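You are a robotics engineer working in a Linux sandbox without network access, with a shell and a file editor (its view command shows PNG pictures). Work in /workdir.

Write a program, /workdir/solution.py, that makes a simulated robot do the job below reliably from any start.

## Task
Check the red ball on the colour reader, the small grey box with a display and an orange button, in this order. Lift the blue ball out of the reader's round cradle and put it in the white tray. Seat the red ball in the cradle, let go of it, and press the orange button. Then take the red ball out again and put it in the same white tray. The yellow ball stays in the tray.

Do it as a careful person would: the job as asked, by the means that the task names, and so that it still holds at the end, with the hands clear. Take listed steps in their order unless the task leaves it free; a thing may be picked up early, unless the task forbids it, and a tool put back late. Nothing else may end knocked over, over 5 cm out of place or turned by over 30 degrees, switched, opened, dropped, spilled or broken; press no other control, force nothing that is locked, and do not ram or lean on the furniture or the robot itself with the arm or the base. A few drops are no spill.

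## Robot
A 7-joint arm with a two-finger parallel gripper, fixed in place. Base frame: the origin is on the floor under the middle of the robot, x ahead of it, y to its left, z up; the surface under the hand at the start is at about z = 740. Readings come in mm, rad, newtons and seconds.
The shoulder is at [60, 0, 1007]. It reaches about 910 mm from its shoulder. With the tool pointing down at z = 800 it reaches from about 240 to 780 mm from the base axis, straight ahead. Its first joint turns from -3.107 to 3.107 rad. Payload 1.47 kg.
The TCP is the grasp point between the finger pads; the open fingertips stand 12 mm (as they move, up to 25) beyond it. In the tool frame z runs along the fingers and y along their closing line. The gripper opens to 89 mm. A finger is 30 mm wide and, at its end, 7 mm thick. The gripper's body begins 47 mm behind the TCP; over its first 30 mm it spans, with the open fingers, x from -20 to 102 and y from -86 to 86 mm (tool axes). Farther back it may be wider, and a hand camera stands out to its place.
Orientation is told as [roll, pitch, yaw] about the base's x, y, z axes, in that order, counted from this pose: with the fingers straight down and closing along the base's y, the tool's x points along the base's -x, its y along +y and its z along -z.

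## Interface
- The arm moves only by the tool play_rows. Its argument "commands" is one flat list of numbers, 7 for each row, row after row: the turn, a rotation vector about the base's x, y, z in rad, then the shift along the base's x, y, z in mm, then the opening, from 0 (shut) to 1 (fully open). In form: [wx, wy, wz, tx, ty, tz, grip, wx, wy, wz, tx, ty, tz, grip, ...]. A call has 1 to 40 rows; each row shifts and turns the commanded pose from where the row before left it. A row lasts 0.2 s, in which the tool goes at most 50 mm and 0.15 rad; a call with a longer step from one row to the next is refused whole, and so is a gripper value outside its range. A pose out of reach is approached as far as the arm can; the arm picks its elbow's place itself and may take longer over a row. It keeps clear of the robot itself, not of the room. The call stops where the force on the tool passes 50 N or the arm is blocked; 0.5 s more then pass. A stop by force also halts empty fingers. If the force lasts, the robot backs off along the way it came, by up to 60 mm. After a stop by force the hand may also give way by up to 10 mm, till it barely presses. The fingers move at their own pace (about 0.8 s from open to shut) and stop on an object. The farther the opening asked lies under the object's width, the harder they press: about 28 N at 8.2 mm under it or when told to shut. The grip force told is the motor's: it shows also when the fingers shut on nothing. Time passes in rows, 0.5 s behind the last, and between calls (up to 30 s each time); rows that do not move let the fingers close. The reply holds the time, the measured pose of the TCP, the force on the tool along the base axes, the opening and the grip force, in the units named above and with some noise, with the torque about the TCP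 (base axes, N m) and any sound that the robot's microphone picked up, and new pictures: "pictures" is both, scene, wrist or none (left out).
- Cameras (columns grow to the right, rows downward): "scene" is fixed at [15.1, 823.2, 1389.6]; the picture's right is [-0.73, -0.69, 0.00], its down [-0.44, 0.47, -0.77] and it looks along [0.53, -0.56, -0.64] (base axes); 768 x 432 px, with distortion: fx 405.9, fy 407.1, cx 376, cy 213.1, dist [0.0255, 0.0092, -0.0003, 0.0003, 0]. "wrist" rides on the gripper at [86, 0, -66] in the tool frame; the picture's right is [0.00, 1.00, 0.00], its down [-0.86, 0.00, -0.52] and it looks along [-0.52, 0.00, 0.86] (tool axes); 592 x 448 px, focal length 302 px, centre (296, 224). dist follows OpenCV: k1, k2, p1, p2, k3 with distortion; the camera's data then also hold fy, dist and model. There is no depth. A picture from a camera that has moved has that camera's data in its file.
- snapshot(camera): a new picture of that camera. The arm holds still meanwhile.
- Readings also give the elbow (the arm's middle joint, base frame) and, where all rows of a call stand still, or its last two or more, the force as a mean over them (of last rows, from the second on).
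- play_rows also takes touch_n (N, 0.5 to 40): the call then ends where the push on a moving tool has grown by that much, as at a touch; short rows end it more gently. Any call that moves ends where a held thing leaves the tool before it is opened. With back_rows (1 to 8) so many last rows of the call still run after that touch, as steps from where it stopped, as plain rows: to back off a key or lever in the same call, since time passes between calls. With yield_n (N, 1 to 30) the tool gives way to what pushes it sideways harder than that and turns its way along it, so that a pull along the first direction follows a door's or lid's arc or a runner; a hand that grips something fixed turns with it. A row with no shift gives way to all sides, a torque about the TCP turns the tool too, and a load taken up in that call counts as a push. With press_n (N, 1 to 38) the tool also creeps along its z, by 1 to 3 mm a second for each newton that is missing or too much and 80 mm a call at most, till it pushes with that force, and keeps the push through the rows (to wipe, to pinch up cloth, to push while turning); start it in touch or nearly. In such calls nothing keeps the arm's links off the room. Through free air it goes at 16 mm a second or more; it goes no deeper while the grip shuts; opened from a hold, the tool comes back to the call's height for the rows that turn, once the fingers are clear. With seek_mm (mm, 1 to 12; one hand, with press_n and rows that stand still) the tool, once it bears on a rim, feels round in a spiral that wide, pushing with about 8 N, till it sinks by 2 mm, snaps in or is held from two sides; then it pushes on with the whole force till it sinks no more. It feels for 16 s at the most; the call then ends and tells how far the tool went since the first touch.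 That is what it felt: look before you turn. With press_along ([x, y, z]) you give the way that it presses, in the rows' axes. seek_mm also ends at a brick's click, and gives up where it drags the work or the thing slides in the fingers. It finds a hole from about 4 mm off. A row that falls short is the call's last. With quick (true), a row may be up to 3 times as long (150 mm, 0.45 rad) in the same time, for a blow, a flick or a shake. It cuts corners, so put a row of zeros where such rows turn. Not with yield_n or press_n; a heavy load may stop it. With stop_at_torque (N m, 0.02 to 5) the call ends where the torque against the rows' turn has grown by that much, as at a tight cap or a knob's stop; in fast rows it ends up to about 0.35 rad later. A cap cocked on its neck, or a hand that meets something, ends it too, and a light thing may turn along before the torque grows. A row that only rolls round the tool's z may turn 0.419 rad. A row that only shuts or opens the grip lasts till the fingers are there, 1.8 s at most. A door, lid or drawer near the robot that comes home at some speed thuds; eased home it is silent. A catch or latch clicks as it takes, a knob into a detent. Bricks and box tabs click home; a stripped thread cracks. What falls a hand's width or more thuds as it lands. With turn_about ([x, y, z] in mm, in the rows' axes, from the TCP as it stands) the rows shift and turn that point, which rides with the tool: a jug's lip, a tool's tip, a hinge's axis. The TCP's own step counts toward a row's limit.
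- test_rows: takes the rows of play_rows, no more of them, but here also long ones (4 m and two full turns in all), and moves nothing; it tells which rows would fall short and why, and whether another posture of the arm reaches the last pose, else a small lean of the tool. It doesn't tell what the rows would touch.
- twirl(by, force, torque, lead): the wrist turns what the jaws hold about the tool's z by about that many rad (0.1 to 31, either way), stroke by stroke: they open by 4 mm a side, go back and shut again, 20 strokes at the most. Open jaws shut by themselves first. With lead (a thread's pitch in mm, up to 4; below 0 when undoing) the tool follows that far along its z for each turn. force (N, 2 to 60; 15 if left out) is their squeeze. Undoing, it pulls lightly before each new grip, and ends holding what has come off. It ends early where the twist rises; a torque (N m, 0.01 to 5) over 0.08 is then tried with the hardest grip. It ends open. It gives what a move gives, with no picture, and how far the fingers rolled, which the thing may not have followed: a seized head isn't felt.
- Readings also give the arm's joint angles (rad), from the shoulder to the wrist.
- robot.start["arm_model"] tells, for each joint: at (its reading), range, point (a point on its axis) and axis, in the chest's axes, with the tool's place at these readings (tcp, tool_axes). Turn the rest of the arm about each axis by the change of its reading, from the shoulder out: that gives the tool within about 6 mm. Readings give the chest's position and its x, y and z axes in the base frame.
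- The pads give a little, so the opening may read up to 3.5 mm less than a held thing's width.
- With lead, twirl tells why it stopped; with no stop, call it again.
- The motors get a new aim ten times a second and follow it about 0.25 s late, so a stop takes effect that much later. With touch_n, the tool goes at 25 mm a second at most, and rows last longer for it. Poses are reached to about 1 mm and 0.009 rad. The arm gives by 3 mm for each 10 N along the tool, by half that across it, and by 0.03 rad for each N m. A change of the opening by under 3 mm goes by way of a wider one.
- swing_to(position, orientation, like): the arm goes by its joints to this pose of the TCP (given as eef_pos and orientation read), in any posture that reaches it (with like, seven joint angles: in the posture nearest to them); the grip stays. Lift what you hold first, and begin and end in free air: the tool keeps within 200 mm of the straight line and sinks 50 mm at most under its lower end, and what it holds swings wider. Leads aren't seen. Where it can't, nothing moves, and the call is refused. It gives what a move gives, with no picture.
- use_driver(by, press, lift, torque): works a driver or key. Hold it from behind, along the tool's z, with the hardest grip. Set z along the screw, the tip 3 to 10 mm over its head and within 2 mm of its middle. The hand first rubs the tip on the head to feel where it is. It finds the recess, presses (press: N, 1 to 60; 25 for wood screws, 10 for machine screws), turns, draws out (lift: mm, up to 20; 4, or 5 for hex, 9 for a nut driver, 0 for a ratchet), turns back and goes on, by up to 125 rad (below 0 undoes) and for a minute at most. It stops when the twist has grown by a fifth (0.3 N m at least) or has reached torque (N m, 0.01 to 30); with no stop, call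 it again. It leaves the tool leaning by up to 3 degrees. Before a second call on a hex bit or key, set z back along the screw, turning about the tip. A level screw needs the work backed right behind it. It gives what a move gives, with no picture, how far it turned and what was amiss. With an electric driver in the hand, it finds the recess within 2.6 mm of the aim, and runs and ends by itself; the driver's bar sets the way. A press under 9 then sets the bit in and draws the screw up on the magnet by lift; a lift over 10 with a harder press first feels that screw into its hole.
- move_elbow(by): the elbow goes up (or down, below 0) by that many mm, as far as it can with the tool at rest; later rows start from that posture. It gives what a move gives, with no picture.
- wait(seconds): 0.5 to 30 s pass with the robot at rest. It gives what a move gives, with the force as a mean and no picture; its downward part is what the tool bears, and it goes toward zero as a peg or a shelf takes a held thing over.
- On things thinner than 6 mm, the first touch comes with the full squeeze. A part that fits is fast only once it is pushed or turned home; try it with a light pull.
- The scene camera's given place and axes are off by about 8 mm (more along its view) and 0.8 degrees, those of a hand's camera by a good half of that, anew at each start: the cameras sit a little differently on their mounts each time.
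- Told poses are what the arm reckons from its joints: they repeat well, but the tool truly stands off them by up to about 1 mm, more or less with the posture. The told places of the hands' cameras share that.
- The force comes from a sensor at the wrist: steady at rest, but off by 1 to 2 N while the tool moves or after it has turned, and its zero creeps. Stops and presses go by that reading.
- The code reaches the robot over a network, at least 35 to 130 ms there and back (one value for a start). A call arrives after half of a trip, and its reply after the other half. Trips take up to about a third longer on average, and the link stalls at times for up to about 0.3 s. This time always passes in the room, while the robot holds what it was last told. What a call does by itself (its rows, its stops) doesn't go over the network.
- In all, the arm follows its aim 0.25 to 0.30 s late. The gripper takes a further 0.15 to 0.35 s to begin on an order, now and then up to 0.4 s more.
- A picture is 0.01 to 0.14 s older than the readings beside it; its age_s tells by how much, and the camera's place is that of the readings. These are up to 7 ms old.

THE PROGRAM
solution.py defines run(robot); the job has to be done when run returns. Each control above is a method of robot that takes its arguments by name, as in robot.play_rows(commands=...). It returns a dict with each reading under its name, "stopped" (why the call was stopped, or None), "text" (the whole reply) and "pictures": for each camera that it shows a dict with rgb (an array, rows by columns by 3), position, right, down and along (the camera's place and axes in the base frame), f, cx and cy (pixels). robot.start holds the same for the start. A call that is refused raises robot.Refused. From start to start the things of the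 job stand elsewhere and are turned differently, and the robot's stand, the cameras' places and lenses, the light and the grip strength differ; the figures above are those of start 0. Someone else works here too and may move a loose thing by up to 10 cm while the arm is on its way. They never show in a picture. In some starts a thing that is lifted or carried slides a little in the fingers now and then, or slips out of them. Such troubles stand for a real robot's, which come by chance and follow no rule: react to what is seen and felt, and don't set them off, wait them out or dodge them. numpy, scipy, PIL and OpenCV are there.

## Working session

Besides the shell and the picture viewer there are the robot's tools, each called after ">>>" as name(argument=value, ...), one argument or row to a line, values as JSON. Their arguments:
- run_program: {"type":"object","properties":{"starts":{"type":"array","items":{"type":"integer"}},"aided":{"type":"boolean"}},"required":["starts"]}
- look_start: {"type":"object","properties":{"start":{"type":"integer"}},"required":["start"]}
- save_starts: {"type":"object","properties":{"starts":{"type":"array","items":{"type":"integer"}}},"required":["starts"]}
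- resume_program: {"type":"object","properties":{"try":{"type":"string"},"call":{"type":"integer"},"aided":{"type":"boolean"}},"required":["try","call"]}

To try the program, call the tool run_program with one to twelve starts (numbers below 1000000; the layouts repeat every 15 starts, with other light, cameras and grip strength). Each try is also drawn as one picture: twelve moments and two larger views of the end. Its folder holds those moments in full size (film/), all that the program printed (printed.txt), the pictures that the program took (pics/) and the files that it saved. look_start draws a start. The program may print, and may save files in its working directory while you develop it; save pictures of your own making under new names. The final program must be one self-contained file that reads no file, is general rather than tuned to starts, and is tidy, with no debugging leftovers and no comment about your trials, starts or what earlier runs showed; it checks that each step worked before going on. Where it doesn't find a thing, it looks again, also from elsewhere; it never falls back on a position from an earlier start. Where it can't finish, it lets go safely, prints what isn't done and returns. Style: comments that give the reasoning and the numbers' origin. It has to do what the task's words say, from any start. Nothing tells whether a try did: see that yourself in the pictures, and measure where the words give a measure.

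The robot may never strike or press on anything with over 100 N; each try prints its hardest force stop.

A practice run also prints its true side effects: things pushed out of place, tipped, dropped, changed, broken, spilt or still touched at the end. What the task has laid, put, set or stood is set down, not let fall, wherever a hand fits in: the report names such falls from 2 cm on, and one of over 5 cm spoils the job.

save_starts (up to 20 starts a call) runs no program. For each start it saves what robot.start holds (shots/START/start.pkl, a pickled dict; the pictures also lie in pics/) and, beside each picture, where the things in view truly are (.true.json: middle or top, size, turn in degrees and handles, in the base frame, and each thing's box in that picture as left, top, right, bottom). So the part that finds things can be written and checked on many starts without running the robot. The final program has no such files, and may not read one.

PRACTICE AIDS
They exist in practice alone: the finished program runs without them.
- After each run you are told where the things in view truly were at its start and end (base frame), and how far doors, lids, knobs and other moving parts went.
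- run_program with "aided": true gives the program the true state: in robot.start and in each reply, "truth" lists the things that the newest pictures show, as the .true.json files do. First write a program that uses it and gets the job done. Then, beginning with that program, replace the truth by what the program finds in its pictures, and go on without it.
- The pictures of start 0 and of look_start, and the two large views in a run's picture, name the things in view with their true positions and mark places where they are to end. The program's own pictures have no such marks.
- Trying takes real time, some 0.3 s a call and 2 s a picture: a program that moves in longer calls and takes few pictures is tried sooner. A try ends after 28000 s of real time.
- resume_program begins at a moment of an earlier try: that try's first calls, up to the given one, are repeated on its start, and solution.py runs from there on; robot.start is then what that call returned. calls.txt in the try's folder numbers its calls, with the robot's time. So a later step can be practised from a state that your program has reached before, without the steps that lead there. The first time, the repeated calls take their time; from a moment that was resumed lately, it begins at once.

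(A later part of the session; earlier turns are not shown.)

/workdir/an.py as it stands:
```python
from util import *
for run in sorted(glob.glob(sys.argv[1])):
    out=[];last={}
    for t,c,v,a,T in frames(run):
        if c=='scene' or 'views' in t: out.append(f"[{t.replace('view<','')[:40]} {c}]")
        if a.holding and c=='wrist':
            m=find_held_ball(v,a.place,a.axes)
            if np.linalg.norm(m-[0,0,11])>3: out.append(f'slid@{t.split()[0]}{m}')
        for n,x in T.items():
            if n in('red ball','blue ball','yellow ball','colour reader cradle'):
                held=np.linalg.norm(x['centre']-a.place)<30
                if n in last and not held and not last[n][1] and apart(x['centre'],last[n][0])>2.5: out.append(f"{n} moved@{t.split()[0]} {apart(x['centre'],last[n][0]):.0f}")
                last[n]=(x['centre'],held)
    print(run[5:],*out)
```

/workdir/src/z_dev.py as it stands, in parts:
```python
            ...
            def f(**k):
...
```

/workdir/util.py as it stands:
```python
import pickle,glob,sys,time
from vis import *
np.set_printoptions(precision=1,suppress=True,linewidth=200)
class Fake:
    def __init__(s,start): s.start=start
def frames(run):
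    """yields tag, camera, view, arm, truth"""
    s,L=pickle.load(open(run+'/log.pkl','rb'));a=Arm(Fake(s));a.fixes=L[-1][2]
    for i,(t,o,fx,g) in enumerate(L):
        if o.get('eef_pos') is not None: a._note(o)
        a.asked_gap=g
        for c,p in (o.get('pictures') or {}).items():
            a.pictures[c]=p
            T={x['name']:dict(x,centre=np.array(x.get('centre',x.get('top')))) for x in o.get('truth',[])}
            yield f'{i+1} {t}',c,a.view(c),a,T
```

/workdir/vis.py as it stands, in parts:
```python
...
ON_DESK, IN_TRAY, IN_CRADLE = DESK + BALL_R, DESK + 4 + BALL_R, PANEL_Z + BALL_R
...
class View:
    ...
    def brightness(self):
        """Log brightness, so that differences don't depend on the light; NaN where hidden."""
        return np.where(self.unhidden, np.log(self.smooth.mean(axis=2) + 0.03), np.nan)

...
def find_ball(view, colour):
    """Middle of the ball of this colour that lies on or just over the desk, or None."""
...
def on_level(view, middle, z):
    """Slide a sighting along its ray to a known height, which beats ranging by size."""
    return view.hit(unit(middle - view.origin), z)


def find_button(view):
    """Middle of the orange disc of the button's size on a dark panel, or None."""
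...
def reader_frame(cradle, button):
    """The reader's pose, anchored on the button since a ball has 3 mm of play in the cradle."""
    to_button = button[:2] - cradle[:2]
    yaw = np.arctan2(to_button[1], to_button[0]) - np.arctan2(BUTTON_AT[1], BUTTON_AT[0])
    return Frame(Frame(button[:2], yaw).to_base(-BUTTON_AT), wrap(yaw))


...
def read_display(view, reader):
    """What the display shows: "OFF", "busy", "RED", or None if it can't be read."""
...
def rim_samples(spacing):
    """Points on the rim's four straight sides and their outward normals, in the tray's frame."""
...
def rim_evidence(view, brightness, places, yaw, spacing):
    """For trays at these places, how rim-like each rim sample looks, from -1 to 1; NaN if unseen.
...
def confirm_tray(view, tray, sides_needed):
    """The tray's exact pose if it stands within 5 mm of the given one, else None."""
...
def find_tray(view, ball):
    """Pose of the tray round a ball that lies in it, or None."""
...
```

>>> run_program(
  starts=[100,101,102,103,104,105,106,107,108,109,110,111],
)

```text
start 100: the program ran to its end; ended at 112 s after 63 calls; force stops 0; side effects: none; picture: runs/011_start100/film.png
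truly, at the start (base frame, mm): blue ball middle [551.0, 297.0, 788.0], turned -45.0 degrees; balls tray top [320.0, 429.0, 743.0], turned 132.0 degrees; red ball middle [699.0, 178.0, 766.0], turned -45.0 degrees; colour reader cradle top [551.0, 297.0, 762.0], turned -45.0 degrees; read button middle [527.0, 228.0, 764.0], slid to -0.0 (shut 0.0, open 2.0); yellow ball middle [263.0, 467.0, 770.0], turned 132.0 degrees; balls tray middle [320.0, 429.0, 757.0], turned 132.0 degrees
truly, at the end (base frame, mm): blue ball middle [324.0, 440.0, 770.0], turned -77.0 degrees; balls tray top [320.0, 429.0, 743.0], turned 132.0 degrees; red ball middle [361.0, 386.0, 770.0], turned 82.0 degrees; colour reader cradle top [552.0, 297.0, 762.0], turned -45.0 degrees; read button middle [528.0, 228.0, 764.0], slid to -0.0 (shut 0.0, open 2.0); yellow ball middle [263.0, 467.0, 770.0], turned 132.0 degrees; balls tray middle [320.0, 429.0, 757.0], turned 132.0 degrees; colour reader middle [543.0, 288.0, 777.0], turned -45.0 degrees; link lead second plug middle [280.0, 795.0, 744.0], turned -152.0 degrees
truly, parts that move: read button slides from 0 (shut) to 2 (open) mm: -0 at the start, -0 to 1.5 on the way, -0 at the end; spare mouse second button slides from 0 (shut) to 1 (open) mm: -0 at the start, -0 to -0 on the way, -0 at the end; main keyboard escape key slides from 0 (shut) to 4 (open) mm: -0 at the start, -0 to -0 on the way, -0 at the end; spare mouse wheel turns from 0 (shut) to 360 (open) degrees: -0 at the start, -0 to -0 on the way, -0 at the end; spare mouse main button slides from 0 (shut) to 1 (open) mm: -0 at the start, -0 to -0 on the way, -0 at the end; spare monitor volume knob turns from 0 (shut) to 240 (open) degrees: 0 at the start, 0 to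 0 on the way, 0 at the end; spare monitor screen turns from 0 (shut) to 14 (open) degrees: -0 at the start, -0 to -0 on the way, -0 at the end; main keyboard tab key slides from 0 (shut) to 4 (open) mm: -0 at the start, -0 to -0 on the way, -0 at the end
The reader shows RED.
Done: the red ball was checked and lies in the tray with the blue and the yellow one.

start 101: the program ran to its end; ended at 109 s after 63 calls; force stops 0; side effects: none; picture: runs/011_start101/film.png
truly, at the start (base frame, mm): blue ball middle [622.0, 297.0, 788.0], turned -45.0 degrees; balls tray top [511.0, 533.0, 743.0], turned -46.0 degrees; red ball middle [769.0, 178.0, 766.0], turned -45.0 degrees; colour reader cradle top [622.0, 297.0, 762.0], turned -45.0 degrees; read button middle [598.0, 228.0, 764.0], slid to -0.0 (shut 0.0, open 2.0); colour reader middle [613.0, 288.0, 777.0], turned -45.0 degrees; yellow ball middle [570.0, 498.0, 770.0], turned -46.0 degrees; balls tray middle [511.0, 533.0, 757.0], turned -46.0 degrees
truly, at the end (base frame, mm): blue ball middle [501.0, 516.0, 770.0], turned -61.0 degrees; balls tray top [511.0, 533.0, 743.0], turned -46.0 degrees; red ball middle [469.0, 577.0, 770.0], turned -64.0 degrees; colour reader cradle top [623.0, 297.0, 762.0], turned -45.0 degrees; read button middle [599.0, 228.0, 764.0], slid to -0.0 (shut 0.0, open 2.0); yellow ball middle [570.0, 498.0, 770.0], turned -46.0 degrees; balls tray middle [511.0, 533.0, 757.0], turned -46.0 degrees; colour reader middle [614.0, 289.0, 777.0], turned -45.0 degrees; spare keyboard caps lock key middle [752.0, 718.0, 829.0], slid to -0.0 (shut 0.0, open 4.0); spare keyboard letter a key middle [767.0, 697.0, 829.0], slid to -0.0 (shut 0.0,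 open 4.0); spare keyboard first shift key middle [749.0, 710.0, 811.0], slid to -0.0 (shut 0.0, open 4.0); spare keyboard letter s key middle [779.0, 682.0, 829.0], slid to -0.0 (shut 0.0, open 4.0); spare keyboard letter z key middle [768.0, 685.0, 811.0], slid to -0.0 (shut 0.0, open 4.0); spare keyboard first control key middle [738.0, 714.0, 794.0], slid to -0.0 (shut 0.0, open 4.0); spare keyboard first system key middle [753.0, 695.0, 794.0], slid to -0.0 (shut 0.0, open 4.0); spare keyboard letter x key middle [780.0, 670.0, 811.0], slid to -0.0 (shut 0.0, open 4.0)
truly, parts that move: read button slides from 0 (shut) to 2 (open) mm: -0 at the start, -0 to 1.6 on the way, -0 at the end; spare mouse second button slides from 0 (shut) to 1 (open) mm: -0 at the start, -0 to -0 on the way, -0 at the end; spare mouse wheel turns from 0 (shut) to 360 (open) degrees: -0 at the start, -0 to -0 on the way, -0 at the end; main keyboard escape key slides from 0 (shut) to 4 (open) mm: -0 at the start, -0 to -0 on the way, -0 at the end; spare mouse main button slides from 0 (shut) to 1 (open) mm: -0 at the start, -0 to -0 on the way, -0 at the end; main keyboard grave key slides from 0 (shut) to 4 (open) mm: -0 at the start, -0 to -0 on the way, -0 at the end; main keyboard tab key slides from 0 (shut) to 4 (open) mm: -0 at the start, -0 to -0 on the way, -0 at the end; spare monitor screen turns from 0 (shut) to 14 (open) degrees: -0 at the start, -0 to -0 on the way, -0 at the end
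The reader shows RED.
Done: the red ball was checked and lies in the tray with the blue and the yellow one.

start 102: the program ran to its end; ended at 109 s after 59 calls; force stops 0; side effects: none; picture: runs/011_start102/film.png
truly, at the start (base frame, mm): blue ball middle [587.0, 262.0, 788.0], turned -45.0 degrees; balls tray top [285.0, 540.0, 743.0], turned -165.0 degrees; red ball middle [734.0, 143.0, 766.0], turned -45.0 degrees; colour reader cradle top [587.0, 262.0, 762.0], turned -45.0 degrees; read button middle [563.0, 193.0, 764.0], slid to -0.0 (shut 0.0, open 2.0); main keyboard first control key middle [711.0, -23.0, 757.0], slid to -0.0 (shut 0.0, open 4.0); main keyboard first shift key middle [729.0, -11.0, 757.0], slid to -0.0 (shut 0.0, open 4.0); main keyboard caps lock key middle [734.0, 8.0, 757.0], slid to -0.0 (shut 0.0, open 4.0); colour reader middle [578.0, 253.0, 777.0], turned -45.0 degrees; main keyboard first system key middle [732.0, -34.0, 757.0], slid to -0.0 (shut 0.0, open 4.0); main keyboard tab key middle [741.0, 26.0, 757.0], slid to -0.0 (shut 0.0, open 4.0); main keyboard grave key middle [746.0, 45.0, 757.0], slid to -0.0 (shut 0.0, open 4.0); main keyboard letter a key middle [757.0, -4.0, 757.0], slid to -0.0 (shut 0.0, open 4.0); main keyboard letter z key middle [756.0, -26.0, 757.0], slid to -0.0 (shut 0.0, open 4.0); main keyboard first alt key middle [753.0, -46.0, 757.0], slid to -0.0 (shut 0.0, open 4.0); main keyboard letter q key middle [762.0, 15.0, 757.0], slid to -0.0 (shut 0.0, open 4.0)
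truly, at the end (base frame, mm): blue ball middle [280.0, 543.0, 770.0], turned -26.0 degrees; balls tray top [286.0, 540.0, 743.0], turned -165.0 degrees; red ball middle [344.0, 555.0, 770.0], turned -2.0 degrees; colour reader cradle top [587.0, 262.0, 762.0], turned -45.0 degrees; read button middle [563.0, 193.0, 764.0], slid to -0.0 (shut 0.0, open 2.0); yellow ball middle [226.0, 506.0, 770.0], turned -165.0 degrees; balls tray middle [286.0, 540.0, 757.0], turned -165.0 degrees; link lead second plug middle [315.0, 759.0, 744.0], turned -152.0 degrees; colour reader middle [579.0, 253.0, 777.0], turned -45.0 degrees
truly, parts that move: read button slides from 0 (shut) to 2 (open) mm: -0 at the start, -0 to 1.4 on the way, -0 at the end; main keyboard first control key slides from 0 (shut) to 4 (open) mm: -0 at the start, -0 to -0 on the way, -0 at the end; main keyboard first shift key slides from 0 (shut) to 4 (open) mm: -0 at the start, -0 to -0 on the way, -0 at the end; main keyboard caps lock key slides from 0 (shut) to 4 (open) mm: -0 at the start, -0 to -0 on the way, -0 at the end; main keyboard first system key slides from 0 (shut) to 4 (open) mm: -0 at the start, -0 to -0 on the way, -0 at the end; main keyboard tab key slides from 0 (shut) to 4 (open) mm: -0 at the start, -0 to -0 on the way, -0 at the end; main keyboard grave key slides from 0 (shut) to 4 (open) mm: -0 at the start, -0 to -0 on the way, -0 at the end; main keyboard letter a key slides from 0 (shut) to 4 (open) mm: -0 at the start, -0 to -0 on the way, -0 at the end
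The reader shows RED.
Done: the red ball was checked and lies in the tray with the blue and the yellow one.

start 103: the program ran to its end; ended at 102 s after 59 calls; force stops 0; side effects: none; picture: runs/011_start103/film.png
truly, at the start (base frame, mm): blue ball middle [516.0, 262.0, 788.0], turned -45.0 degrees; balls tray top [369.0, 464.0, 743.0], turned -124.0 degrees; red ball middle [663.0, 143.0, 766.0], turned -45.0 degrees; colour reader cradle top [516.0, 262.0, 762.0], turned -45.0 degrees; read button middle [492.0, 193.0, 764.0], slid to -0.0 (shut 0.0, open 2.0); main keyboard first control key middle [641.0, -23.0, 757.0], slid to -0.0 (shut 0.0, open 4.0); main keyboard first shift key middle [658.0, -11.0, 757.0], slid to -0.0 (shut 0.0, open 4.0); main keyboard caps lock key middle [663.0, 8.0, 757.0], slid to -0.0 (shut 0.0, open 4.0); main keyboard tab key middle [670.0, 26.0, 757.0], slid to -0.0 (shut 0.0, open 4.0); main keyboard grave key middle [676.0, 45.0, 757.0], slid to -0.0 (shut 0.0, open 4.0); main keyboard first system key middle [662.0, -34.0, 757.0], slid to -0.0 (shut 0.0, open 4.0); colour reader middle [507.0, 253.0, 777.0], turned -45.0 degrees; main keyboard escape key middle [688.0, 68.0, 757.0], slid to -0.0 (shut 0.0, open 4.0); main keyboard letter a key middle [686.0, -4.0, 757.0], slid to -0.0 (shut 0.0, open 4.0); main keyboard digit one key middle [692.0, 36.0, 757.0], slid to -0.0 (shut 0.0, open 4.0); main keyboard letter q key middle [691.0, 15.0, 757.0], slid to -0.0 (shut 0.0, open 4.0)
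truly, at the end (base frame, mm): blue ball middle [362.0, 462.0, 770.0], turned 15.0 degrees; balls tray top [369.0, 464.0, 743.0], turned -124.0 degrees; red ball middle [403.0, 513.0, 770.0], turned -70.0 degrees; colour reader cradle top [516.0, 262.0, 762.0], turned -45.0 degrees; read button middle [492.0, 193.0, 764.0], slid to -0.0 (shut 0.0, open 2.0); yellow ball middle [347.0, 400.0, 770.0], turned -124.0 degrees; balls tray middle [369.0, 464.0, 757.0], turned -124.0 degrees; colour reader middle [507.0, 253.0, 777.0], turned -45.0 degrees; spare mouse middle [699.0, 443.0, 758.0], turned -129.0 degrees; spare keyboard letter a key middle [661.0, 662.0, 829.0], slid to -0.0 (shut 0.0, open 4.0); spare keyboard first shift key middle [643.0, 675.0, 811.0], slid to -0.0 (shut 0.0, open 4.0); spare keyboard caps lock key middle [645.0, 682.0, 829.0], slid to -0.0 (shut 0.0, open 4.0); spare keyboard letter z key middle [662.0, 650.0, 811.0], slid to -0.0 (shut 0.0, open 4.0); spare keyboard letter q key middle [664.0, 669.0, 847.0], slid to -0.0 (shut 0.0, open 4.0); spare keyboard first system key middle [647.0, 659.0, 794.0], slid to -0.0 (shut 0.0, open 4.0); spare keyboard letter s key middle [673.0, 646.0, 829.0], slid to -0.0 (shut 0.0, open 4.0)
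truly, parts that move: read button slides from 0 (shut) to 2 (open) mm: -0 at the start, -0 to 1.6 on the way, -0 at the end; main keyboard first control key slides from 0 (shut) to 4 (open) mm: -0 at the start, -0 to -0 on the way, -0 at the end; main keyboard first shift key slides from 0 (shut) to 4 (open) mm: -0 at the start, -0 to -0 on the way, -0 at the end; main keyboard caps lock key slides from 0 (shut) to 4 (open) mm: -0 at the start, -0 to -0 on the way, -0 at the end; main keyboard tab key slides from 0 (shut) to 4 (open) mm: -0 at the start, -0 to -0 on the way, -0 at the end; main keyboard grave key slides from 0 (shut) to 4 (open) mm: -0 at the start, -0 to -0 on the way, -0 at the end; main keyboard first system key slides from 0 (shut) to 4 (open) mm: -0 at the start, -0 to -0 on the way, -0 at the end; main keyboard escape key slides from 0 (shut) to 4 (open) mm: -0 at the start, -0 to -0 on the way, -0 at the end
The reader shows RED.
Done: the red ball was checked and lies in the tray with the blue and the yellow one.

start 104: the program ran to its end; ended at 110 s after 60 calls; force stops 0; side effects: none; picture: runs/011_start104/film.png
truly, at the start (base frame, mm): blue ball middle [622.0, 297.0, 788.0], turned -45.0 degrees; balls tray top [384.0, 490.0, 743.0], turned -139.0 degrees; red ball middle [769.0, 178.0, 766.0], turned -45.0 degrees; colour reader cradle top [622.0, 297.0, 762.0], turned -45.0 degrees; read button middle [598.0, 228.0, 764.0], slid to -0.0 (shut 0.0, open 2.0); yellow ball middle [346.0, 433.0, 770.0], turned -139.0 degrees; colour reader middle [613.0, 288.0, 777.0], turned -45.0 degrees; balls tray middle [384.0, 490.0, 757.0], turned -139.0 degrees
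truly, at the end (base frame, mm): blue ball middle [381.0, 487.0, 770.0], turned -45.0 degrees; balls tray top [384.0, 490.0, 743.0], turned -139.0 degrees; red ball middle [430.0, 529.0, 770.0], turned 15.0 degrees; yellow ball middle [346.0, 433.0, 770.0], turned -139.0 degrees; balls tray middle [384.0, 490.0, 757.0], turned -139.0 degrees; colour reader middle [614.0, 289.0, 777.0], turned -45.0 degrees
truly, parts that move: read button slides from 0 (shut) to 2 (open) mm: -0 at the start, -0 to 1.5 on the way, -0 at the end; spare mouse second button slides from 0 (shut) to 1 (open) mm: -0 at the start, -0 to -0 on the way, -0 at the end; spare mouse wheel turns from 0 (shut) to 360 (open) degrees: -0 at the start, -0 to -0 on the way, -0 at the end; main keyboard escape key slides from 0 (shut) to 4 (open) mm: -0 at the start, -0 to -0 on the way, -0 at the end; spare mouse main button slides from 0 (shut) to 1 (open) mm: -0 at the start, -0 to -0 on the way, -0 at the end; main keyboard grave key slides from 0 (shut) to 4 (open) mm: -0 at the start, -0 to -0 on the way, -0 at the end; main keyboard tab key slides from 0 (shut) to 4 (open) mm: -0 at the start, -0 to -0 on the way, -0 at the end; main keyboard digit one key slides from 0 (shut) to 4 (open) mm: -0 at the start, -0 to -0 on the way, -0 at the end
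The reader shows RED.
Done: the red ball was checked and lies in the tray with the blue and the yellow one.

start 105: the program ran to its end; ended at 108 s after 59 calls; force stops 0; side effects: none; picture: runs/011_start105/film.png
truly, at the start (base frame, mm): blue ball middle [552.0, 297.0, 788.0], turned -45.0 degrees; balls tray top [416.0, 585.0, 743.0], turned -80.0 degrees; red ball middle [699.0, 178.0, 766.0], turned -45.0 degrees; colour reader cradle top [552.0, 297.0, 762.0], turned -45.0 degrees; read button middle [528.0, 228.0, 764.0], slid to -0.0 (shut 0.0, open 2.0); balls tray middle [416.0, 585.0, 757.0], turned -80.0 degrees; yellow ball middle [445.0, 524.0, 770.0], turned -80.0 degrees; link lead second plug middle [280.0, 795.0, 744.0], turned -152.0 degrees
truly, at the end (base frame, mm): blue ball middle [403.0, 578.0, 770.0], turned -104.0 degrees; balls tray top [416.0, 586.0, 743.0], turned -80.0 degrees; red ball middle [404.0, 643.0, 770.0], turned 56.0 degrees; colour reader cradle top [552.0, 297.0, 762.0], turned -45.0 degrees; read button middle [528.0, 228.0, 764.0], slid to -0.0 (shut 0.0, open 2.0); yellow ball middle [445.0, 524.0, 770.0], turned -80.0 degrees; balls tray middle [416.0, 586.0, 757.0], turned -80.0 degrees; link lead second plug middle [280.0, 795.0, 744.0], turned -152.0 degrees; spare keyboard tab key middle [685.0, 723.0, 847.0], slid to -0.0 (shut 0.0, open 4.0); spare keyboard caps lock key middle [681.0, 717.0, 829.0], slid to -0.0 (shut 0.0, open 4.0); spare keyboard first shift key middle [679.0, 710.0, 811.0], slid to -0.0 (shut 0.0, open 4.0); spare keyboard first control key middle [668.0, 713.0, 794.0], slid to -0.0 (shut 0.0, open 4.0); spare keyboard letter q key middle [699.0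, 704.0, 847.0], slid to -0.0 (shut 0.0, open 4.0); spare keyboard letter a key middle [697.0, 697.0, 829.0], slid to -0.0 (shut 0.0, open 4.0); spare keyboard first system key middle [682.0, 694.0, 794.0], slid to -0.0 (shut 0.0, open 4.0); spare keyboard letter w key middle [711.0, 689.0, 847.0], slid to -0.0 (shut 0.0, open 4.0)
truly, parts that move: read button slides from 0 (shut) to 2 (open) mm: -0 at the start, -0 to 1.5 on the way, -0 at the end; spare mouse second button slides from 0 (shut) to 1 (open) mm: -0 at the start, -0 to -0 on the way, -0 at the end; main keyboard escape key slides from 0 (shut) to 4 (open) mm: -0 at the start, -0 to -0 on the way, -0 at the end; spare mouse wheel turns from 0 (shut) to 360 (open) degrees: -0 at the start, -0 to -0 on the way, -0 at the end; main keyboard grave key slides from 0 (shut) to 4 (open) mm: -0 at the start, -0 to -0 on the way, -0 at the end; spare mouse main button slides from 0 (shut) to 1 (open) mm: -0 at the start, -0 to -0 on the way, -0 at the end; main keyboard function one key slides from 0 (shut) to 4 (open) mm: -0 at the start, -0 to -0 on the way, -0 at the end; main keyboard tab key slides from 0 (shut) to 4 (open) mm: -0 at the start, -0 to -0 on the way, -0 at the end
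The reader shows RED.
Done: the red ball was checked and lies in the tray with the blue and the yellow one.

start 106: the program ran to its end; ended at 105 s after 59 calls; force stops 0; side effects: none; picture: runs/011_start106/film.png
truly, at the start (base frame, mm): blue ball middle [587.0, 333.0, 788.0], turned -45.0 degrees; balls tray top [514.0, 534.0, 743.0], turned -110.0 degrees; red ball middle [734.0, 213.0, 766.0], turned -45.0 degrees; colour reader cradle top [587.0, 333.0, 762.0], turned -45.0 degrees; read button middle [563.0, 263.0, 764.0], slid to -0.0 (shut 0.0, open 2.0); yellow ball middle [508.0, 466.0, 770.0], turned -110.0 degrees
truly, at the end (base frame, mm): blue ball middle [507.0, 530.0, 770.0], turned 26.0 degrees; balls tray top [514.0, 534.0, 743.0], turned -110.0 degrees; red ball middle [535.0, 589.0, 770.0], turned -126.0 degrees; colour reader cradle top [587.0, 333.0, 762.0], turned -45.0 degrees; read button middle [563.0, 263.0, 764.0], slid to -0.0 (shut 0.0, open 2.0); yellow ball middle [508.0, 466.0, 770.0], turned -110.0 degrees; balls tray middle [514.0, 534.0, 757.0], turned -110.0 degrees; colour reader middle [578.0, 324.0, 777.0], turned -45.0 degrees; spare mouse middle [770.0, 513.0, 758.0], turned -129.0 degrees; spare mouse second button middle [782.0, 485.0, 764.0], slid to -0.0 (shut 0.0, open 1.0); spare keyboard letter f key middle [767.0, 687.0, 829.0], slid to -0.0 (shut 0.0, open 4.0); spare keyboard letter x key middle [744.0, 706.0, 811.0], slid to -0.0 (shut 0.0, open 4.0); spare keyboard letter c key middle [756.0, 691.0, 811.0], slid to -0.0 (shut 0.0, open 4.0); spare keyboard letter z key middle [733.0, 721.0, 811.0], slid to -0.0 (shut 0.0, open 4.0); spare keyboard letter g key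 middle [778.0, 672.0, 829.0], slid to -0.0 (shut 0.0, open 4.0); spare keyboard letter v key middle [767.0, 675.0, 811.0], slid to -0.0 (shut 0.0, open 4.0)
truly, parts that move: read button slides from 0 (shut) to 2 (open) mm: -0 at the start, -0 to 1.5 on the way, -0 at the end; spare mouse second button slides from 0 (shut) to 1 (open) mm: -0 at the start, -0 to -0 on the way, -0 at the end; spare mouse wheel turns from 0 (shut) to 360 (open) degrees: -0 at the start, -0 to -0 on the way, -0 at the end; main keyboard escape key slides from 0 (shut) to 4 (open) mm: -0 at the start, -0 to -0 on the way, -0 at the end; main keyboard grave key slides from 0 (shut) to 4 (open) mm: -0 at the start, -0 to -0 on the way, -0 at the end; spare mouse main button slides from 0 (shut) to 1 (open) mm: -0 at the start, -0 to -0 on the way, -0 at the end; main keyboard tab key slides from 0 (shut) to 4 (open) mm: -0 at the start, -0 to -0 on the way, -0 at the end; spare monitor screen turns from 0 (shut) to 14 (open) degrees: -0 at the start, -0 to -0 on the way, -0 at the end
The reader shows RED.
Done: the red ball was checked and lies in the tray with the blue and the yellow one.

start 107: the program ran to its end; ended at 104 s after 60 calls; force stops 0; side effects: none; picture: runs/011_start107/film.png
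truly, at the start (base frame, mm): blue ball middle [516.0, 262.0, 788.0], turned -45.0 degrees; red ball middle [663.0, 143.0, 766.0], turned -45.0 degrees; colour reader cradle top [516.0, 262.0, 762.0], turned -45.0 degrees; read button middle [492.0, 193.0, 764.0], slid to -0.0 (shut 0.0, open 2.0); main keyboard first control key middle [641.0, -23.0, 757.0], slid to -0.0 (shut 0.0, open 4.0); main keyboard first system key middle [662.0, -34.0, 757.0], slid to -0.0 (shut 0.0, open 4.0); main keyboard first shift key middle [658.0, -11.0, 757.0], slid to -0.0 (shut 0.0, open 4.0); main keyboard first alt key middle [682.0, -46.0, 757.0], slid to -0.0 (shut 0.0, open 4.0); main keyboard caps lock key middle [663.0, 8.0, 757.0], slid to -0.0 (shut 0.0, open 4.0); main keyboard letter z key middle [685.0, -26.0, 757.0], slid to -0.0 (shut 0.0, open 4.0); main keyboard letter a key middle [686.0, -4.0, 757.0], slid to -0.0 (shut 0.0, open 4.0); main keyboard tab key middle [670.0, 26.0, 757.0], slid to -0.0 (shut 0.0, open 4.0); main keyboard letter x key middle [702.0, -35.0, 757.0], slid to -0.0 (shut 0.0, open 4.0); main keyboard letter s key middle [703.0, -14.0, 757.0], slid to -0.0 (shut 0.0, open 4.0); main keyboard letter q key middle [691.0, 15.0, 757.0], slid to -0.0 (shut 0.0, open 4.0); main keyboard grave key middle [676.0, 45.0, 757.0], slid to -0.0 (shut 0.0, open 4.0)
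truly, at the end (base frame, mm): blue ball middle [412.0, 516.0, 770.0], turned -71.0 degrees; red ball middle [369.0, 566.0, 770.0], turned -68.0 degrees; colour reader cradle top [516.0, 262.0, 762.0], turned -45.0 degrees; read button middle [492.0, 193.0, 764.0], slid to -0.0 (shut 0.0, open 2.0); yellow ball middle [476.0, 496.0, 770.0], turned -42.0 degrees; balls tray middle [415.0, 526.0, 757.0], turned -42.0 degrees; colour reader middle [507.0, 253.0, 777.0], turned -45.0 degrees; link lead second plug middle [244.0, 759.0, 744.0], turned -152.0 degrees; spare monitor screen middle [750.0, 514.0, 1083.0], turned to -0.0 degrees (shut 0.0, open 14.0); spare keyboard middle [779.0, 534.0, 842.0], turned -53.0 degrees; spare monitor middle [783.0, 544.0, 940.0], turned -53.0 degrees; programming lead square plug middle [737.0, 348.0, 745.0], turned 138.0 degrees; motor cable second plug middle [434.0, 879.0, 744.0], turned 141.0 degrees
truly, parts that move: read button slides from 0 (shut) to 2 (open) mm: -0 at the start, -0 to 1.6 on the way, -0 at the end; main keyboard first control key slides from 0 (shut) to 4 (open) mm: -0 at the start, -0 to -0 on the way, -0 at the end; main keyboard first system key slides from 0 (shut) to 4 (open) mm: -0 at the start, -0 to -0 on the way, -0 at the end; main keyboard first shift key slides from 0 (shut) to 4 (open) mm: -0 at the start, -0 to -0 on the way, -0 at the end; main keyboard first alt key slides from 0 (shut) to 4 (open) mm: -0 at the start, -0 to -0 on the way, -0 at the end; main keyboard caps lock key slides from 0 (shut) to 4 (open) mm: -0 at the start, -0 to -0 on the way, -0 at the end; main keyboard letter z key slides from 0 (shut) to 4 (open) mm: -0 at the start, -0 to -0 on the way, -0 at the end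; main keyboard letter a key slides from 0 (shut) to 4 (open) mm: -0 at the start, -0 to -0 on the way, -0 at the end
The reader shows RED.
Done: the red ball was checked and lies in the tray with the blue and the yellow one.

start 108: the program ran to its end; ended at 100 s after 59 calls; force stops 0; side effects: none; picture: runs/011_start108/film.png
truly, at the start (base frame, mm): blue ball middle [516.0, 333.0, 788.0], turned -45.0 degrees; balls tray top [463.0, 511.0, 743.0], turned -117.0 degrees; red ball middle [663.0, 213.0, 766.0], turned -45.0 degrees; colour reader cradle top [516.0, 333.0, 762.0], turned -45.0 degrees; read button middle [492.0, 263.0, 764.0], slid to -0.0 (shut 0.0, open 2.0); main keyboard first control key middle [641.0, 48.0, 757.0], slid to -0.0 (shut 0.0, open 4.0); main keyboard first system key middle [662.0, 37.0, 757.0], slid to -0.0 (shut 0.0, open 4.0); main keyboard first shift key middle [658.0, 60.0, 757.0], slid to -0.0 (shut 0.0, open 4.0); main keyboard first alt key middle [682.0, 25.0, 757.0], slid to -0.0 (shut 0.0, open 4.0); main keyboard caps lock key middle [663.0, 79.0, 757.0], slid to -0.0 (shut 0.0, open 4.0); main keyboard letter z key middle [685.0, 45.0, 757.0], slid to -0.0 (shut 0.0, open 4.0); main keyboard letter x key middle [702.0, 36.0, 757.0], slid to -0.0 (shut 0.0, open 4.0); main keyboard letter a key middle [686.0, 66.0, 757.0], slid to -0.0 (shut 0.0, open 4.0); main keyboard tab key middle [670.0, 97.0, 757.0], slid to -0.0 (shut 0.0, open 4.0); main keyboard letter s key middle [703.0, 57.0, 757.0], slid to -0.0 (shut 0.0, open 4.0); main keyboard letter c key middle [719.0, 27.0, 757.0], slid to -0.0 (shut 0.0, open 4.0)
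truly, at the end (base frame, mm): blue ball middle [459.0, 507.0, 770.0], turned -42.0 degrees; balls tray top [463.0, 511.0, 743.0], turned -117.0 degrees; red ball middle [489.0, 565.0, 770.0], turned 39.0 degrees; colour reader cradle top [516.0, 333.0, 762.0], turned -45.0 degrees; read button middle [492.0, 263.0, 764.0], slid to -0.0 (shut 0.0, open 2.0); yellow ball middle [449.0, 444.0, 770.0], turned -117.0 degrees; balls tray middle [463.0, 511.0, 757.0], turned -117.0 degrees; colour reader middle [507.0, 324.0, 777.0], turned -45.0 degrees; spare mouse middle [699.0, 513.0, 758.0], turned -129.0 degrees; spare mouse second button middle [711.0, 485.0, 764.0], slid to -0.0 (shut 0.0, open 1.0); spare mouse wheel middle [721.0, 496.0, 764.0], turned to -0.0 degrees (shut 0.0, open 360.0); spare monitor screen middle [750.0, 585.0, 1083.0], turned to -0.0 degrees (shut 0.0, open 14.0); spare keyboard letter r key middle [698.0, 695.0, 847.0], slid to -0.0 (shut 0.0, open 4.0); spare keyboard letter t key middle [710.0, 680.0, 847.0], slid to -0.0 (shut 0.0, open 4.0); spare keyboard letter f key middle [696.0, 687.0, 829.0], slid to -0.0 (shut 0.0, open 4.0); spare keyboard letter g key middle [707.0, 672.0, 829.0], slid to -0.0 (shut 0.0, open 4.0)
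truly, parts that move: read button slides from 0 (shut) to 2 (open) mm: -0 at the start, -0 to 1.5 on the way, -0 at the end; main keyboard first control key slides from 0 (shut) to 4 (open) mm: -0 at the start, -0 to -0 on the way, -0 at the end; main keyboard first system key slides from 0 (shut) to 4 (open) mm: -0 at the start, -0 to -0 on the way, -0 at the end; main keyboard first shift key slides from 0 (shut) to 4 (open) mm: -0 at the start, -0 to -0 on the way, -0 at the end; main keyboard first alt key slides from 0 (shut) to 4 (open) mm: -0 at the start, -0 to -0 on the way, -0 at the end; main keyboard caps lock key slides from 0 (shut) to 4 (open) mm: -0 at the start, -0 to -0 on the way, -0 at the end; main keyboard letter z key slides from 0 (shut) to 4 (open) mm: -0 at the start, -0 to -0 on the way, -0 at the end; main keyboard letter x key slides from 0 (shut) to 4 (open) mm: -0 at the start, -0 to -0 on the way, -0 at the end
The reader shows RED.
Done: the red ball was checked and lies in the tray with the blue and the yellow one.

start 109: the program ran to its end; ended at 101 s after 59 calls; force stops 0; side effects: none; picture: runs/011_start109/film.png
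truly, at the start (base frame, mm): blue ball middle [516.0, 262.0, 788.0], turned -45.0 degrees; balls tray top [437.0, 480.0, 743.0], turned -61.0 degrees; red ball middle [663.0, 143.0, 766.0], turned -45.0 degrees; colour reader cradle top [516.0, 262.0, 762.0], turned -45.0 degrees; read button middle [492.0, 193.0, 764.0], slid to -0.0 (shut 0.0, open 2.0); yellow ball middle [484.0, 431.0, 770.0], turned -61.0 degrees; balls tray middle [437.0, 480.0, 757.0], turned -61.0 degrees; colour reader middle [507.0, 253.0, 777.0], turned -45.0 degrees
truly, at the end (base frame, mm): blue ball middle [421.0, 465.0, 770.0], turned -75.0 degrees; balls tray top [437.0, 480.0, 743.0], turned -61.0 degrees; red ball middle [408.0, 532.0, 770.0], turned 72.0 degrees; colour reader cradle top [516.0, 262.0, 762.0], turned -45.0 degrees; read button middle [492.0, 193.0, 764.0], slid to -0.0 (shut 0.0, open 2.0); yellow ball middle [484.0, 431.0, 770.0], turned -61.0 degrees; balls tray middle [437.0, 480.0, 757.0], turned -61.0 degrees; colour reader middle [507.0, 253.0, 777.0], turned -45.0 degrees; spare mouse middle [699.0, 443.0, 758.0], turned -129.0 degrees; spare keyboard first alt key middle [661.0, 640.0, 794.0], slid to -0.0 (shut 0.0, open 4.0); spare keyboard first system key middle [647.0, 659.0, 794.0], slid to -0.0 (shut 0.0, open 4.0); spare keyboard letter v key middle [697.0, 605.0, 811.0], slid to -0.0 (shut 0.0, open 4.0); spare keyboard first control key middle [632.0, 678.0, 794.0], slid to -0.0 (shut 0.0, open 4.0); spare keyboard letter b key middle [708.0, 590.0, 811.0], slid to -0.0 (shut 0.0, open 4.0); spare keyboard space key middle [703.0, 586.0, 794.0], slid to -0.0 (shut 0.0, open 4.0); spare mouse second button middle [711.0, 414.0, 764.0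], slid to -0.0 (shut 0.0, open 1.0)
truly, parts that move: read button slides from 0 (shut) to 2 (open) mm: -0 at the start, -0 to 1.6 on the way, -0 at the end; spare mouse second button slides from 0 (shut) to 1 (open) mm: -0 at the start, -0 to -0 on the way, -0 at the end; main keyboard escape key slides from 0 (shut) to 4 (open) mm: -0 at the start, -0 to -0 on the way, -0 at the end; spare mouse wheel turns from 0 (shut) to 360 (open) degrees: -0 at the start, -0 to -0 on the way, -0 at the end; main keyboard grave key slides from 0 (shut) to 4 (open) mm: -0 at the start, -0 to -0 on the way, -0 at the end; spare mouse main button slides from 0 (shut) to 1 (open) mm: -0 at the start, -0 to -0 on the way, -0 at the end; main keyboard tab key slides from 0 (shut) to 4 (open) mm: -0 at the start, -0 to -0 on the way, -0 at the end; spare monitor screen turns from 0 (shut) to 14 (open) degrees: -0 at the start, -0 to -0 on the way, -0 at the end
The reader shows RED.
Done: the red ball was checked and lies in the tray with the blue and the yellow one.

start 110: the program ran to its end; ended at 115 s after 63 calls; force stops 0; side effects: none; picture: runs/011_start110/film.png
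truly, at the start (base frame, mm): blue ball middle [552.0, 368.0, 788.0], turned -45.0 degrees; balls tray top [371.0, 622.0, 743.0], turned -13.0 degrees; red ball middle [699.0, 249.0, 766.0], turned -45.0 degrees; colour reader cradle top [552.0, 368.0, 762.0], turned -45.0 degrees; read button middle [528.0, 298.0, 764.0], slid to -0.0 (shut 0.0, open 2.0); balls tray middle [371.0, 622.0, 757.0], turned -13.0 degrees
truly, at the end (base frame, mm): blue ball middle [374.0, 617.0, 770.0], turned -47.0 degrees; balls tray top [371.0, 622.0, 743.0], turned -13.0 degrees; red ball middle [312.0, 637.0, 770.0], turned -40.0 degrees; colour reader cradle top [552.0, 368.0, 762.0], turned -45.0 degrees; read button middle [528.0, 299.0, 764.0], slid to -0.0 (shut 0.0, open 2.0); yellow ball middle [439.0, 625.0, 770.0], turned -13.0 degrees; balls tray middle [371.0, 622.0, 757.0], turned -13.0 degrees; link lead second plug middle [280.0, 865.0, 744.0], turned -152.0 degrees; colour reader middle [543.0, 359.0, 777.0], turned -45.0 degrees; spare keyboard caps lock key middle [681.0, 788.0, 829.0], slid to -0.0 (shut 0.0, open 4.0); spare keyboard first shift key middle [679.0, 780.0, 811.0], slid to -0.0 (shut 0.0, open 4.0); spare keyboard first control key middle [668.0, 784.0, 794.0], slid to -0.0 (shut 0.0, open 4.0); spare keyboard letter a key middle [697.0, 767.0, 829.0], slid to -0.0 (shut 0.0, open 4.0); spare keyboard first system key middle [682.0, 765.0, 794.0], slid to -0.0 (shut 0.0, open 4.0); spare keyboard letter z key middle [698.0, 756.0, 811.0], slid to -0.0 (shut 0.0, open 4.0); spare keyboard letter s key middle [708.0, 752.0, 829.0], slid to -0.0 (shut 0.0, open 4.0)
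truly, parts that move: read button slides from 0 (shut) to 2 (open) mm: -0 at the start, -0 to 1.6 on the way, -0 at the end; spare mouse second button slides from 0 (shut) to 1 (open) mm: -0 at the start, -0 to -0 on the way, -0 at the end; main keyboard escape key slides from 0 (shut) to 4 (open) mm: -0 at the start, -0 to -0 on the way, -0 at the end; spare mouse wheel turns from 0 (shut) to 360 (open) degrees: -0 at the start, -0 to -0 on the way, -0 at the end; spare mouse main button slides from 0 (shut) to 1 (open) mm: -0 at the start, -0 to -0 on the way, -0 at the end; spare monitor volume knob turns from 0 (shut) to 240 (open) degrees: 0 at the start, 0 to 0 on the way, 0 at the end; main keyboard function one key slides from 0 (shut) to 4 (open) mm: -0 at the start, -0 to -0 on the way, -0 at the end; spare monitor power button slides from 0 (shut) to 1 (open) mm: -0 at the start, -0 to -0 on the way, -0 at the end
The reader shows RED.
Done: the red ball was checked and lies in the tray with the blue and the yellow one.

start 111: the program ran to its end; ended at 108 s after 59 calls; force stops 0; side effects: none; picture: runs/011_start111/film.png
truly, at the start (base frame, mm): blue ball middle [551.0, 297.0, 788.0], turned -45.0 degrees; balls tray top [428.0, 625.0, 743.0], turned -79.0 degrees; red ball middle [699.0, 178.0, 766.0], turned -45.0 degrees; colour reader cradle top [551.0, 297.0, 762.0], turned -45.0 degrees; read button middle [527.0, 228.0, 764.0], slid to -0.0 (shut 0.0, open 2.0); main keyboard first control key middle [676.0, 13.0, 757.0], slid to -0.0 (shut 0.0, open 4.0); main keyboard first system key middle [697.0, 1.0, 757.0], slid to -0.0 (shut 0.0, open 4.0); main keyboard first shift key middle [694.0, 25.0, 757.0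], slid to -0.0 (shut 0.0, open 4.0); main keyboard first alt key middle [718.0, -10.0, 757.0], slid to -0.0 (shut 0.0, open 4.0); main keyboard caps lock key middle [699.0, 44.0, 757.0], slid to -0.0 (shut 0.0, open 4.0); main keyboard letter z key middle [721.0, 10.0, 757.0], slid to -0.0 (shut 0.0, open 4.0); main keyboard tab key middle [706.0, 61.0, 757.0], slid to -0.0 (shut 0.0, open 4.0); main keyboard letter a key middle [722.0, 31.0, 757.0], slid to -0.0 (shut 0.0, open 4.0); main keyboard letter x key middle [737.0, 1.0, 757.0], slid to -0.0 (shut 0.0, open 4.0); main keyboard letter s key middle [738.0, 22.0, 757.0], slid to -0.0 (shut 0.0, open 4.0); main keyboard letter q key middle [727.0, 50.0, 757.0], slid to -0.0 (shut 0.0, open 4.0)
truly, at the end (base frame, mm): blue ball middle [410.0, 616.0, 770.0], turned -94.0 degrees; balls tray top [428.0, 625.0, 743.0], turned -79.0 degrees; red ball middle [418.0, 679.0, 770.0], turned 66.0 degrees; colour reader cradle top [552.0, 297.0, 762.0], turned -45.0 degrees; read button middle [528.0, 228.0, 764.0], slid to -0.0 (shut 0.0, open 2.0); yellow ball middle [459.0, 564.0, 770.0], turned -79.0 degrees; balls tray middle [428.0, 625.0, 757.0], turned -79.0 degrees; spare keyboard grave key middle [687.0, 731.0, 865.0], slid to -0.0 (shut 0.0, open 4.0); spare keyboard tab key middle [685.0, 724.0, 847.0], slid to -0.0 (shut 0.0, open 4.0); spare keyboard caps lock key middle [681.0, 718.0, 829.0], slid to -0.0 (shut 0.0, open 4.0); spare keyboard escape key middle [694.0, 737.0, 890.0], slid to -0.0 (shut 0.0, open 4.0); spare keyboard digit one key middle [698.0, 716.0, 865.0], slid to -0.0 (shut 0.0, open 4.0); spare keyboard first shift key middle [679.0, 710.0, 811.0], slid to -0.0 (shut 0.0, open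 4.0); spare keyboard first control key middle [668.0, 714.0, 794.0], slid to -0.0 (shut 0.0, open 4.0); spare keyboard letter q key middle [699.0, 705.0, 847.0], slid to -0.0 (shut 0.0, open 4.0); spare keyboard letter a key middle [697.0, 697.0, 829.0], slid to -0.0 (shut 0.0, open 4.0)
truly, parts that move: read button slides from 0 (shut) to 2 (open) mm: -0 at the start, -0 to 1.5 on the way, -0 at the end; main keyboard first control key slides from 0 (shut) to 4 (open) mm: -0 at the start, -0 to -0 on the way, -0 at the end; main keyboard first system key slides from 0 (shut) to 4 (open) mm: -0 at the start, -0 to -0 on the way, -0 at the end; main keyboard first shift key slides from 0 (shut) to 4 (open) mm: -0 at the start, -0 to -0 on the way, -0 at the end; main keyboard first alt key slides from 0 (shut) to 4 (open) mm: -0 at the start, -0 to -0 on the way, -0 at the end; main keyboard caps lock key slides from 0 (shut) to 4 (open) mm: -0 at the start, -0 to -0 on the way, -0 at the end; main keyboard letter z key slides from 0 (shut) to 4 (open) mm: -0 at the start, -0 to -0 on the way, -0 at the end; main keyboard tab key slides from 0 (shut) to 4 (open) mm: -0 at the start, -0 to -0 on the way, -0 at the end
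The reader shows RED.
Done: the red ball was checked and lies in the tray with the blue and the yellow one.
```

```bash
cd /workdir && cp solution.py v2_dev.py && python3 an.py 'runs/011*' && cat > t8.py <<'E'
from util import *
ims=[]
for r in ['010_start10','011_start101','011_start110']:
    prev=None
    for t,c,v,a,T in frames('runs/'+r):
        if c=='scene':
            ims.append(np.hstack([cv2.resize(prev,(444,336)),cv2.resize(v.rgb,(597,336))]));break
        prev=v.rgb
cv2.imwrite('pics/tray_fail.png',np.vstack(ims)[...,::-1])
E
python3 t8.py
```

```text
011_start100 [54 check_tray<put_in_tray scene] [56 look_from<views<locate_tray<check_tra wrist]
011_start101 [54 check_tray<put_in_tray scene] [56 look_from<views<locate_tray<check_tra wrist]
011_start102
011_start103
011_start104 [19 check_tray<put_in_tray scene]
011_start105 slid@53[0. 0. 2.]
011_start106
011_start107 [54 check_tray<put_in_tray scene]
011_start108
011_start109
011_start110 slid@18[1. 0. 6.] slid@32[0. 0. 3.] slid@53[0. 0. 7.] [54 check_tray<put_in_tray scene] [56 look_from<views<locate_tray<check_tra wrist] slid@56[0. 0. 7.]
011_start111
```

View /workdir/pics/tray_fail.png

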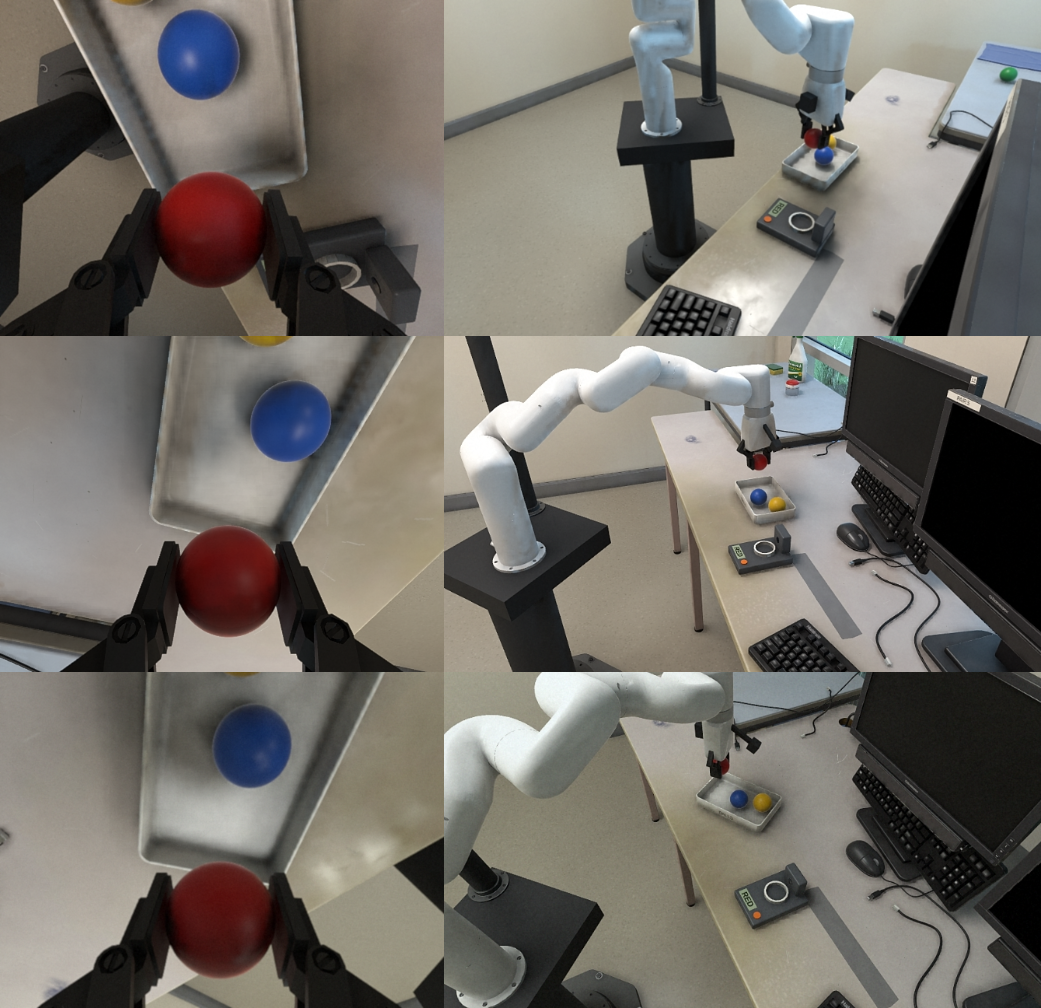

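```bash
cd /workdir && cat > t9.py <<'E'
from util import *
np.set_printoptions(precision=2)
def sides(v,tray):
    ev=rim_evidence(v,v.brightness(),tray.xy[None],tray.yaw,5)[0];n=rim_samples(5)[1];seen=~np.isnan(ev)
    return '%.2f('%ev[seen].mean()+' '.join('%.1f'%ev[seen&(n==k).all(1)].mean() if (seen&(n==k).all(1)).sum()>=3 else '-' for k in np.unique(n,axis=0))+')'
for run in sorted(sum((glob.glob(g) for g in sys.argv[1:]),[])):
    out=[];tray=None;reader=None
    for t,c,v,a,T in frames(run):
        if 'look_from<survey' in t:
            y=on_level(v,find_ball(v,'yellow'),IN_TRAY);tray=find_tray(v,y);out.append('T'+(sides(v,tray) if tray else 'NONE'))
        elif tray and ('check_tray' in t or 'check_result' in t):
            k=confirm_tray(v,tray,2 if c=='wrist' else 3);s=sides(v,k or tray)
            out.append(('S' if c=='scene' else '')+(s[:4] if k else '!'+s))
        if t.startswith('6 '):
            reader=reader_frame(on_level(v,find_ball(v,'blue'),IN_CRADLE),find_button(v))
        if t.startswith('6 ') or 'press' in t:
            w=read_display(v,reader);sc=sorted(read_display.scores.values());out.append(f'{w}{sc[2]:.2f}/{sc[1]:.2f}')
    print(run[9:],*out)
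E
python3 t9.py 'runs/01[01]*' | sed 's/0\././g'
```

```text
start10 OFF.89/.41 T.93(1.0 .9 1.0 .8) .89 .94 OFF.84/.34 RED.87/.42 !.69(- 1.0 .4 -) S!.11(.1 .2 .1 .1) .99 .98 .95
start12 OFF.90/.42 T.85(.7 .9 1.0 -) .93 .93 OFF.82/.36 RED.83/.34 .81 .87 .94
start13 OFF.90/.44 T.98(1.0 1.0 1.0 -) .94 .87 OFF.85/.38 RED.88/.40 .90 .83 .96
start14 OFF.89/.43 T.99(1.0 1.0 1.0 -) .98 .96 OFF.73/.34 RED.70/.33 .79 .93 .94
start2 OFF.90/.41 T.91(1.0 1.0 .8 1.0) .93 .94 OFF.80/.38 RED.81/.37 .99 .97 .96
start5 OFF.90/.42 T.98(1.0 1.0 1.0 1.0) .88 .95 OFF.85/.36 RED.90/.43 !.94(- .9 1.0 -) S.69 .97 .89
start8 OFF.89/.43 T.97(1.0 1.0 .9 1.0) !.98(- 1.0 1.0 -) S.64 .99 OFF.86/.38 RED.87/.41 .96 .99 .95
start9 OFF.88/.42 T.83(1.0 1.0 .9 .5) .78 .80 OFF.81/.38 RED.83/.40 !.99(- 1.0 1.0 -) S.84 .99 .88
start100 OFF.89/.42 T.91(1.0 1.0 1.0 .6) .87 .92 OFF.78/.35 RED.80/.36 !1.00(- 1.0 1.0 -) S!.43(.1 .4 .9 .1) .98 .99 .90
start101 OFF.88/.43 T.91(.9 .9 .9 1.0) .95 .97 OFF.81/.35 RED.86/.37 !.75(- .9 .6 -) S!.14(.2 .2 .2 .0) .90 .96 .94
start102 OFF.90/.43 T.87(.8 .8 1.0 -) .90 .91 OFF.77/.35 RED.78/.35 .87 .89 .96
start103 OFF.87/.41 T.89(.7 1.0 1.0 -) .97 .97 OFF.80/.36 RED.81/.38 .79 .89 .93
start104 OFF.89/.44 T.98(1.0 1.0 1.0 -) !.96(- 1.0 1.0 -) S.55 .94 OFF.76/.34 RED.75/.33 .89 .87 .92
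start105 OFF.86/.41 T.82(.8 .8 .8 .9) .94 .87 OFF.79/.37 RED.81/.37 .67 .77 .88
start106 OFF.90/.41 T.83(.7 .9 .9 -) .92 .93 OFF.78/.37 RED.81/.37 .72 .84 .94
start107 OFF.90/.42 T.94(1.0 1.0 .9 1.0) .95 .94 OFF.82/.35 RED.87/.37 !.73(- .9 .6 -) S.56 .90 .96
start108 OFF.89/.43 T.82(.6 .9 .9 -) .94 .84 OFF.85/.38 RED.88/.44 .79 .78 .87
start109 OFF.88/.43 T.79(1.0 .8 .6 .9) .94 .86 OFF.79/.37 RED.82/.36 .92 .81 .96
start110 OFF.86/.41 T.95(1.0 .9 1.0 .9) .90 .93 OFF.83/.37 RED.89/.43 !.93(- .9 1.0 -) S!.31(.3 .2 .4 .4) .85 .98 .87
start111 OFF.90/.42 T.80(.5 .8 .8 1.0) .96 .96 OFF.81/.34 RED.86/.38 .69 .82 .97
```

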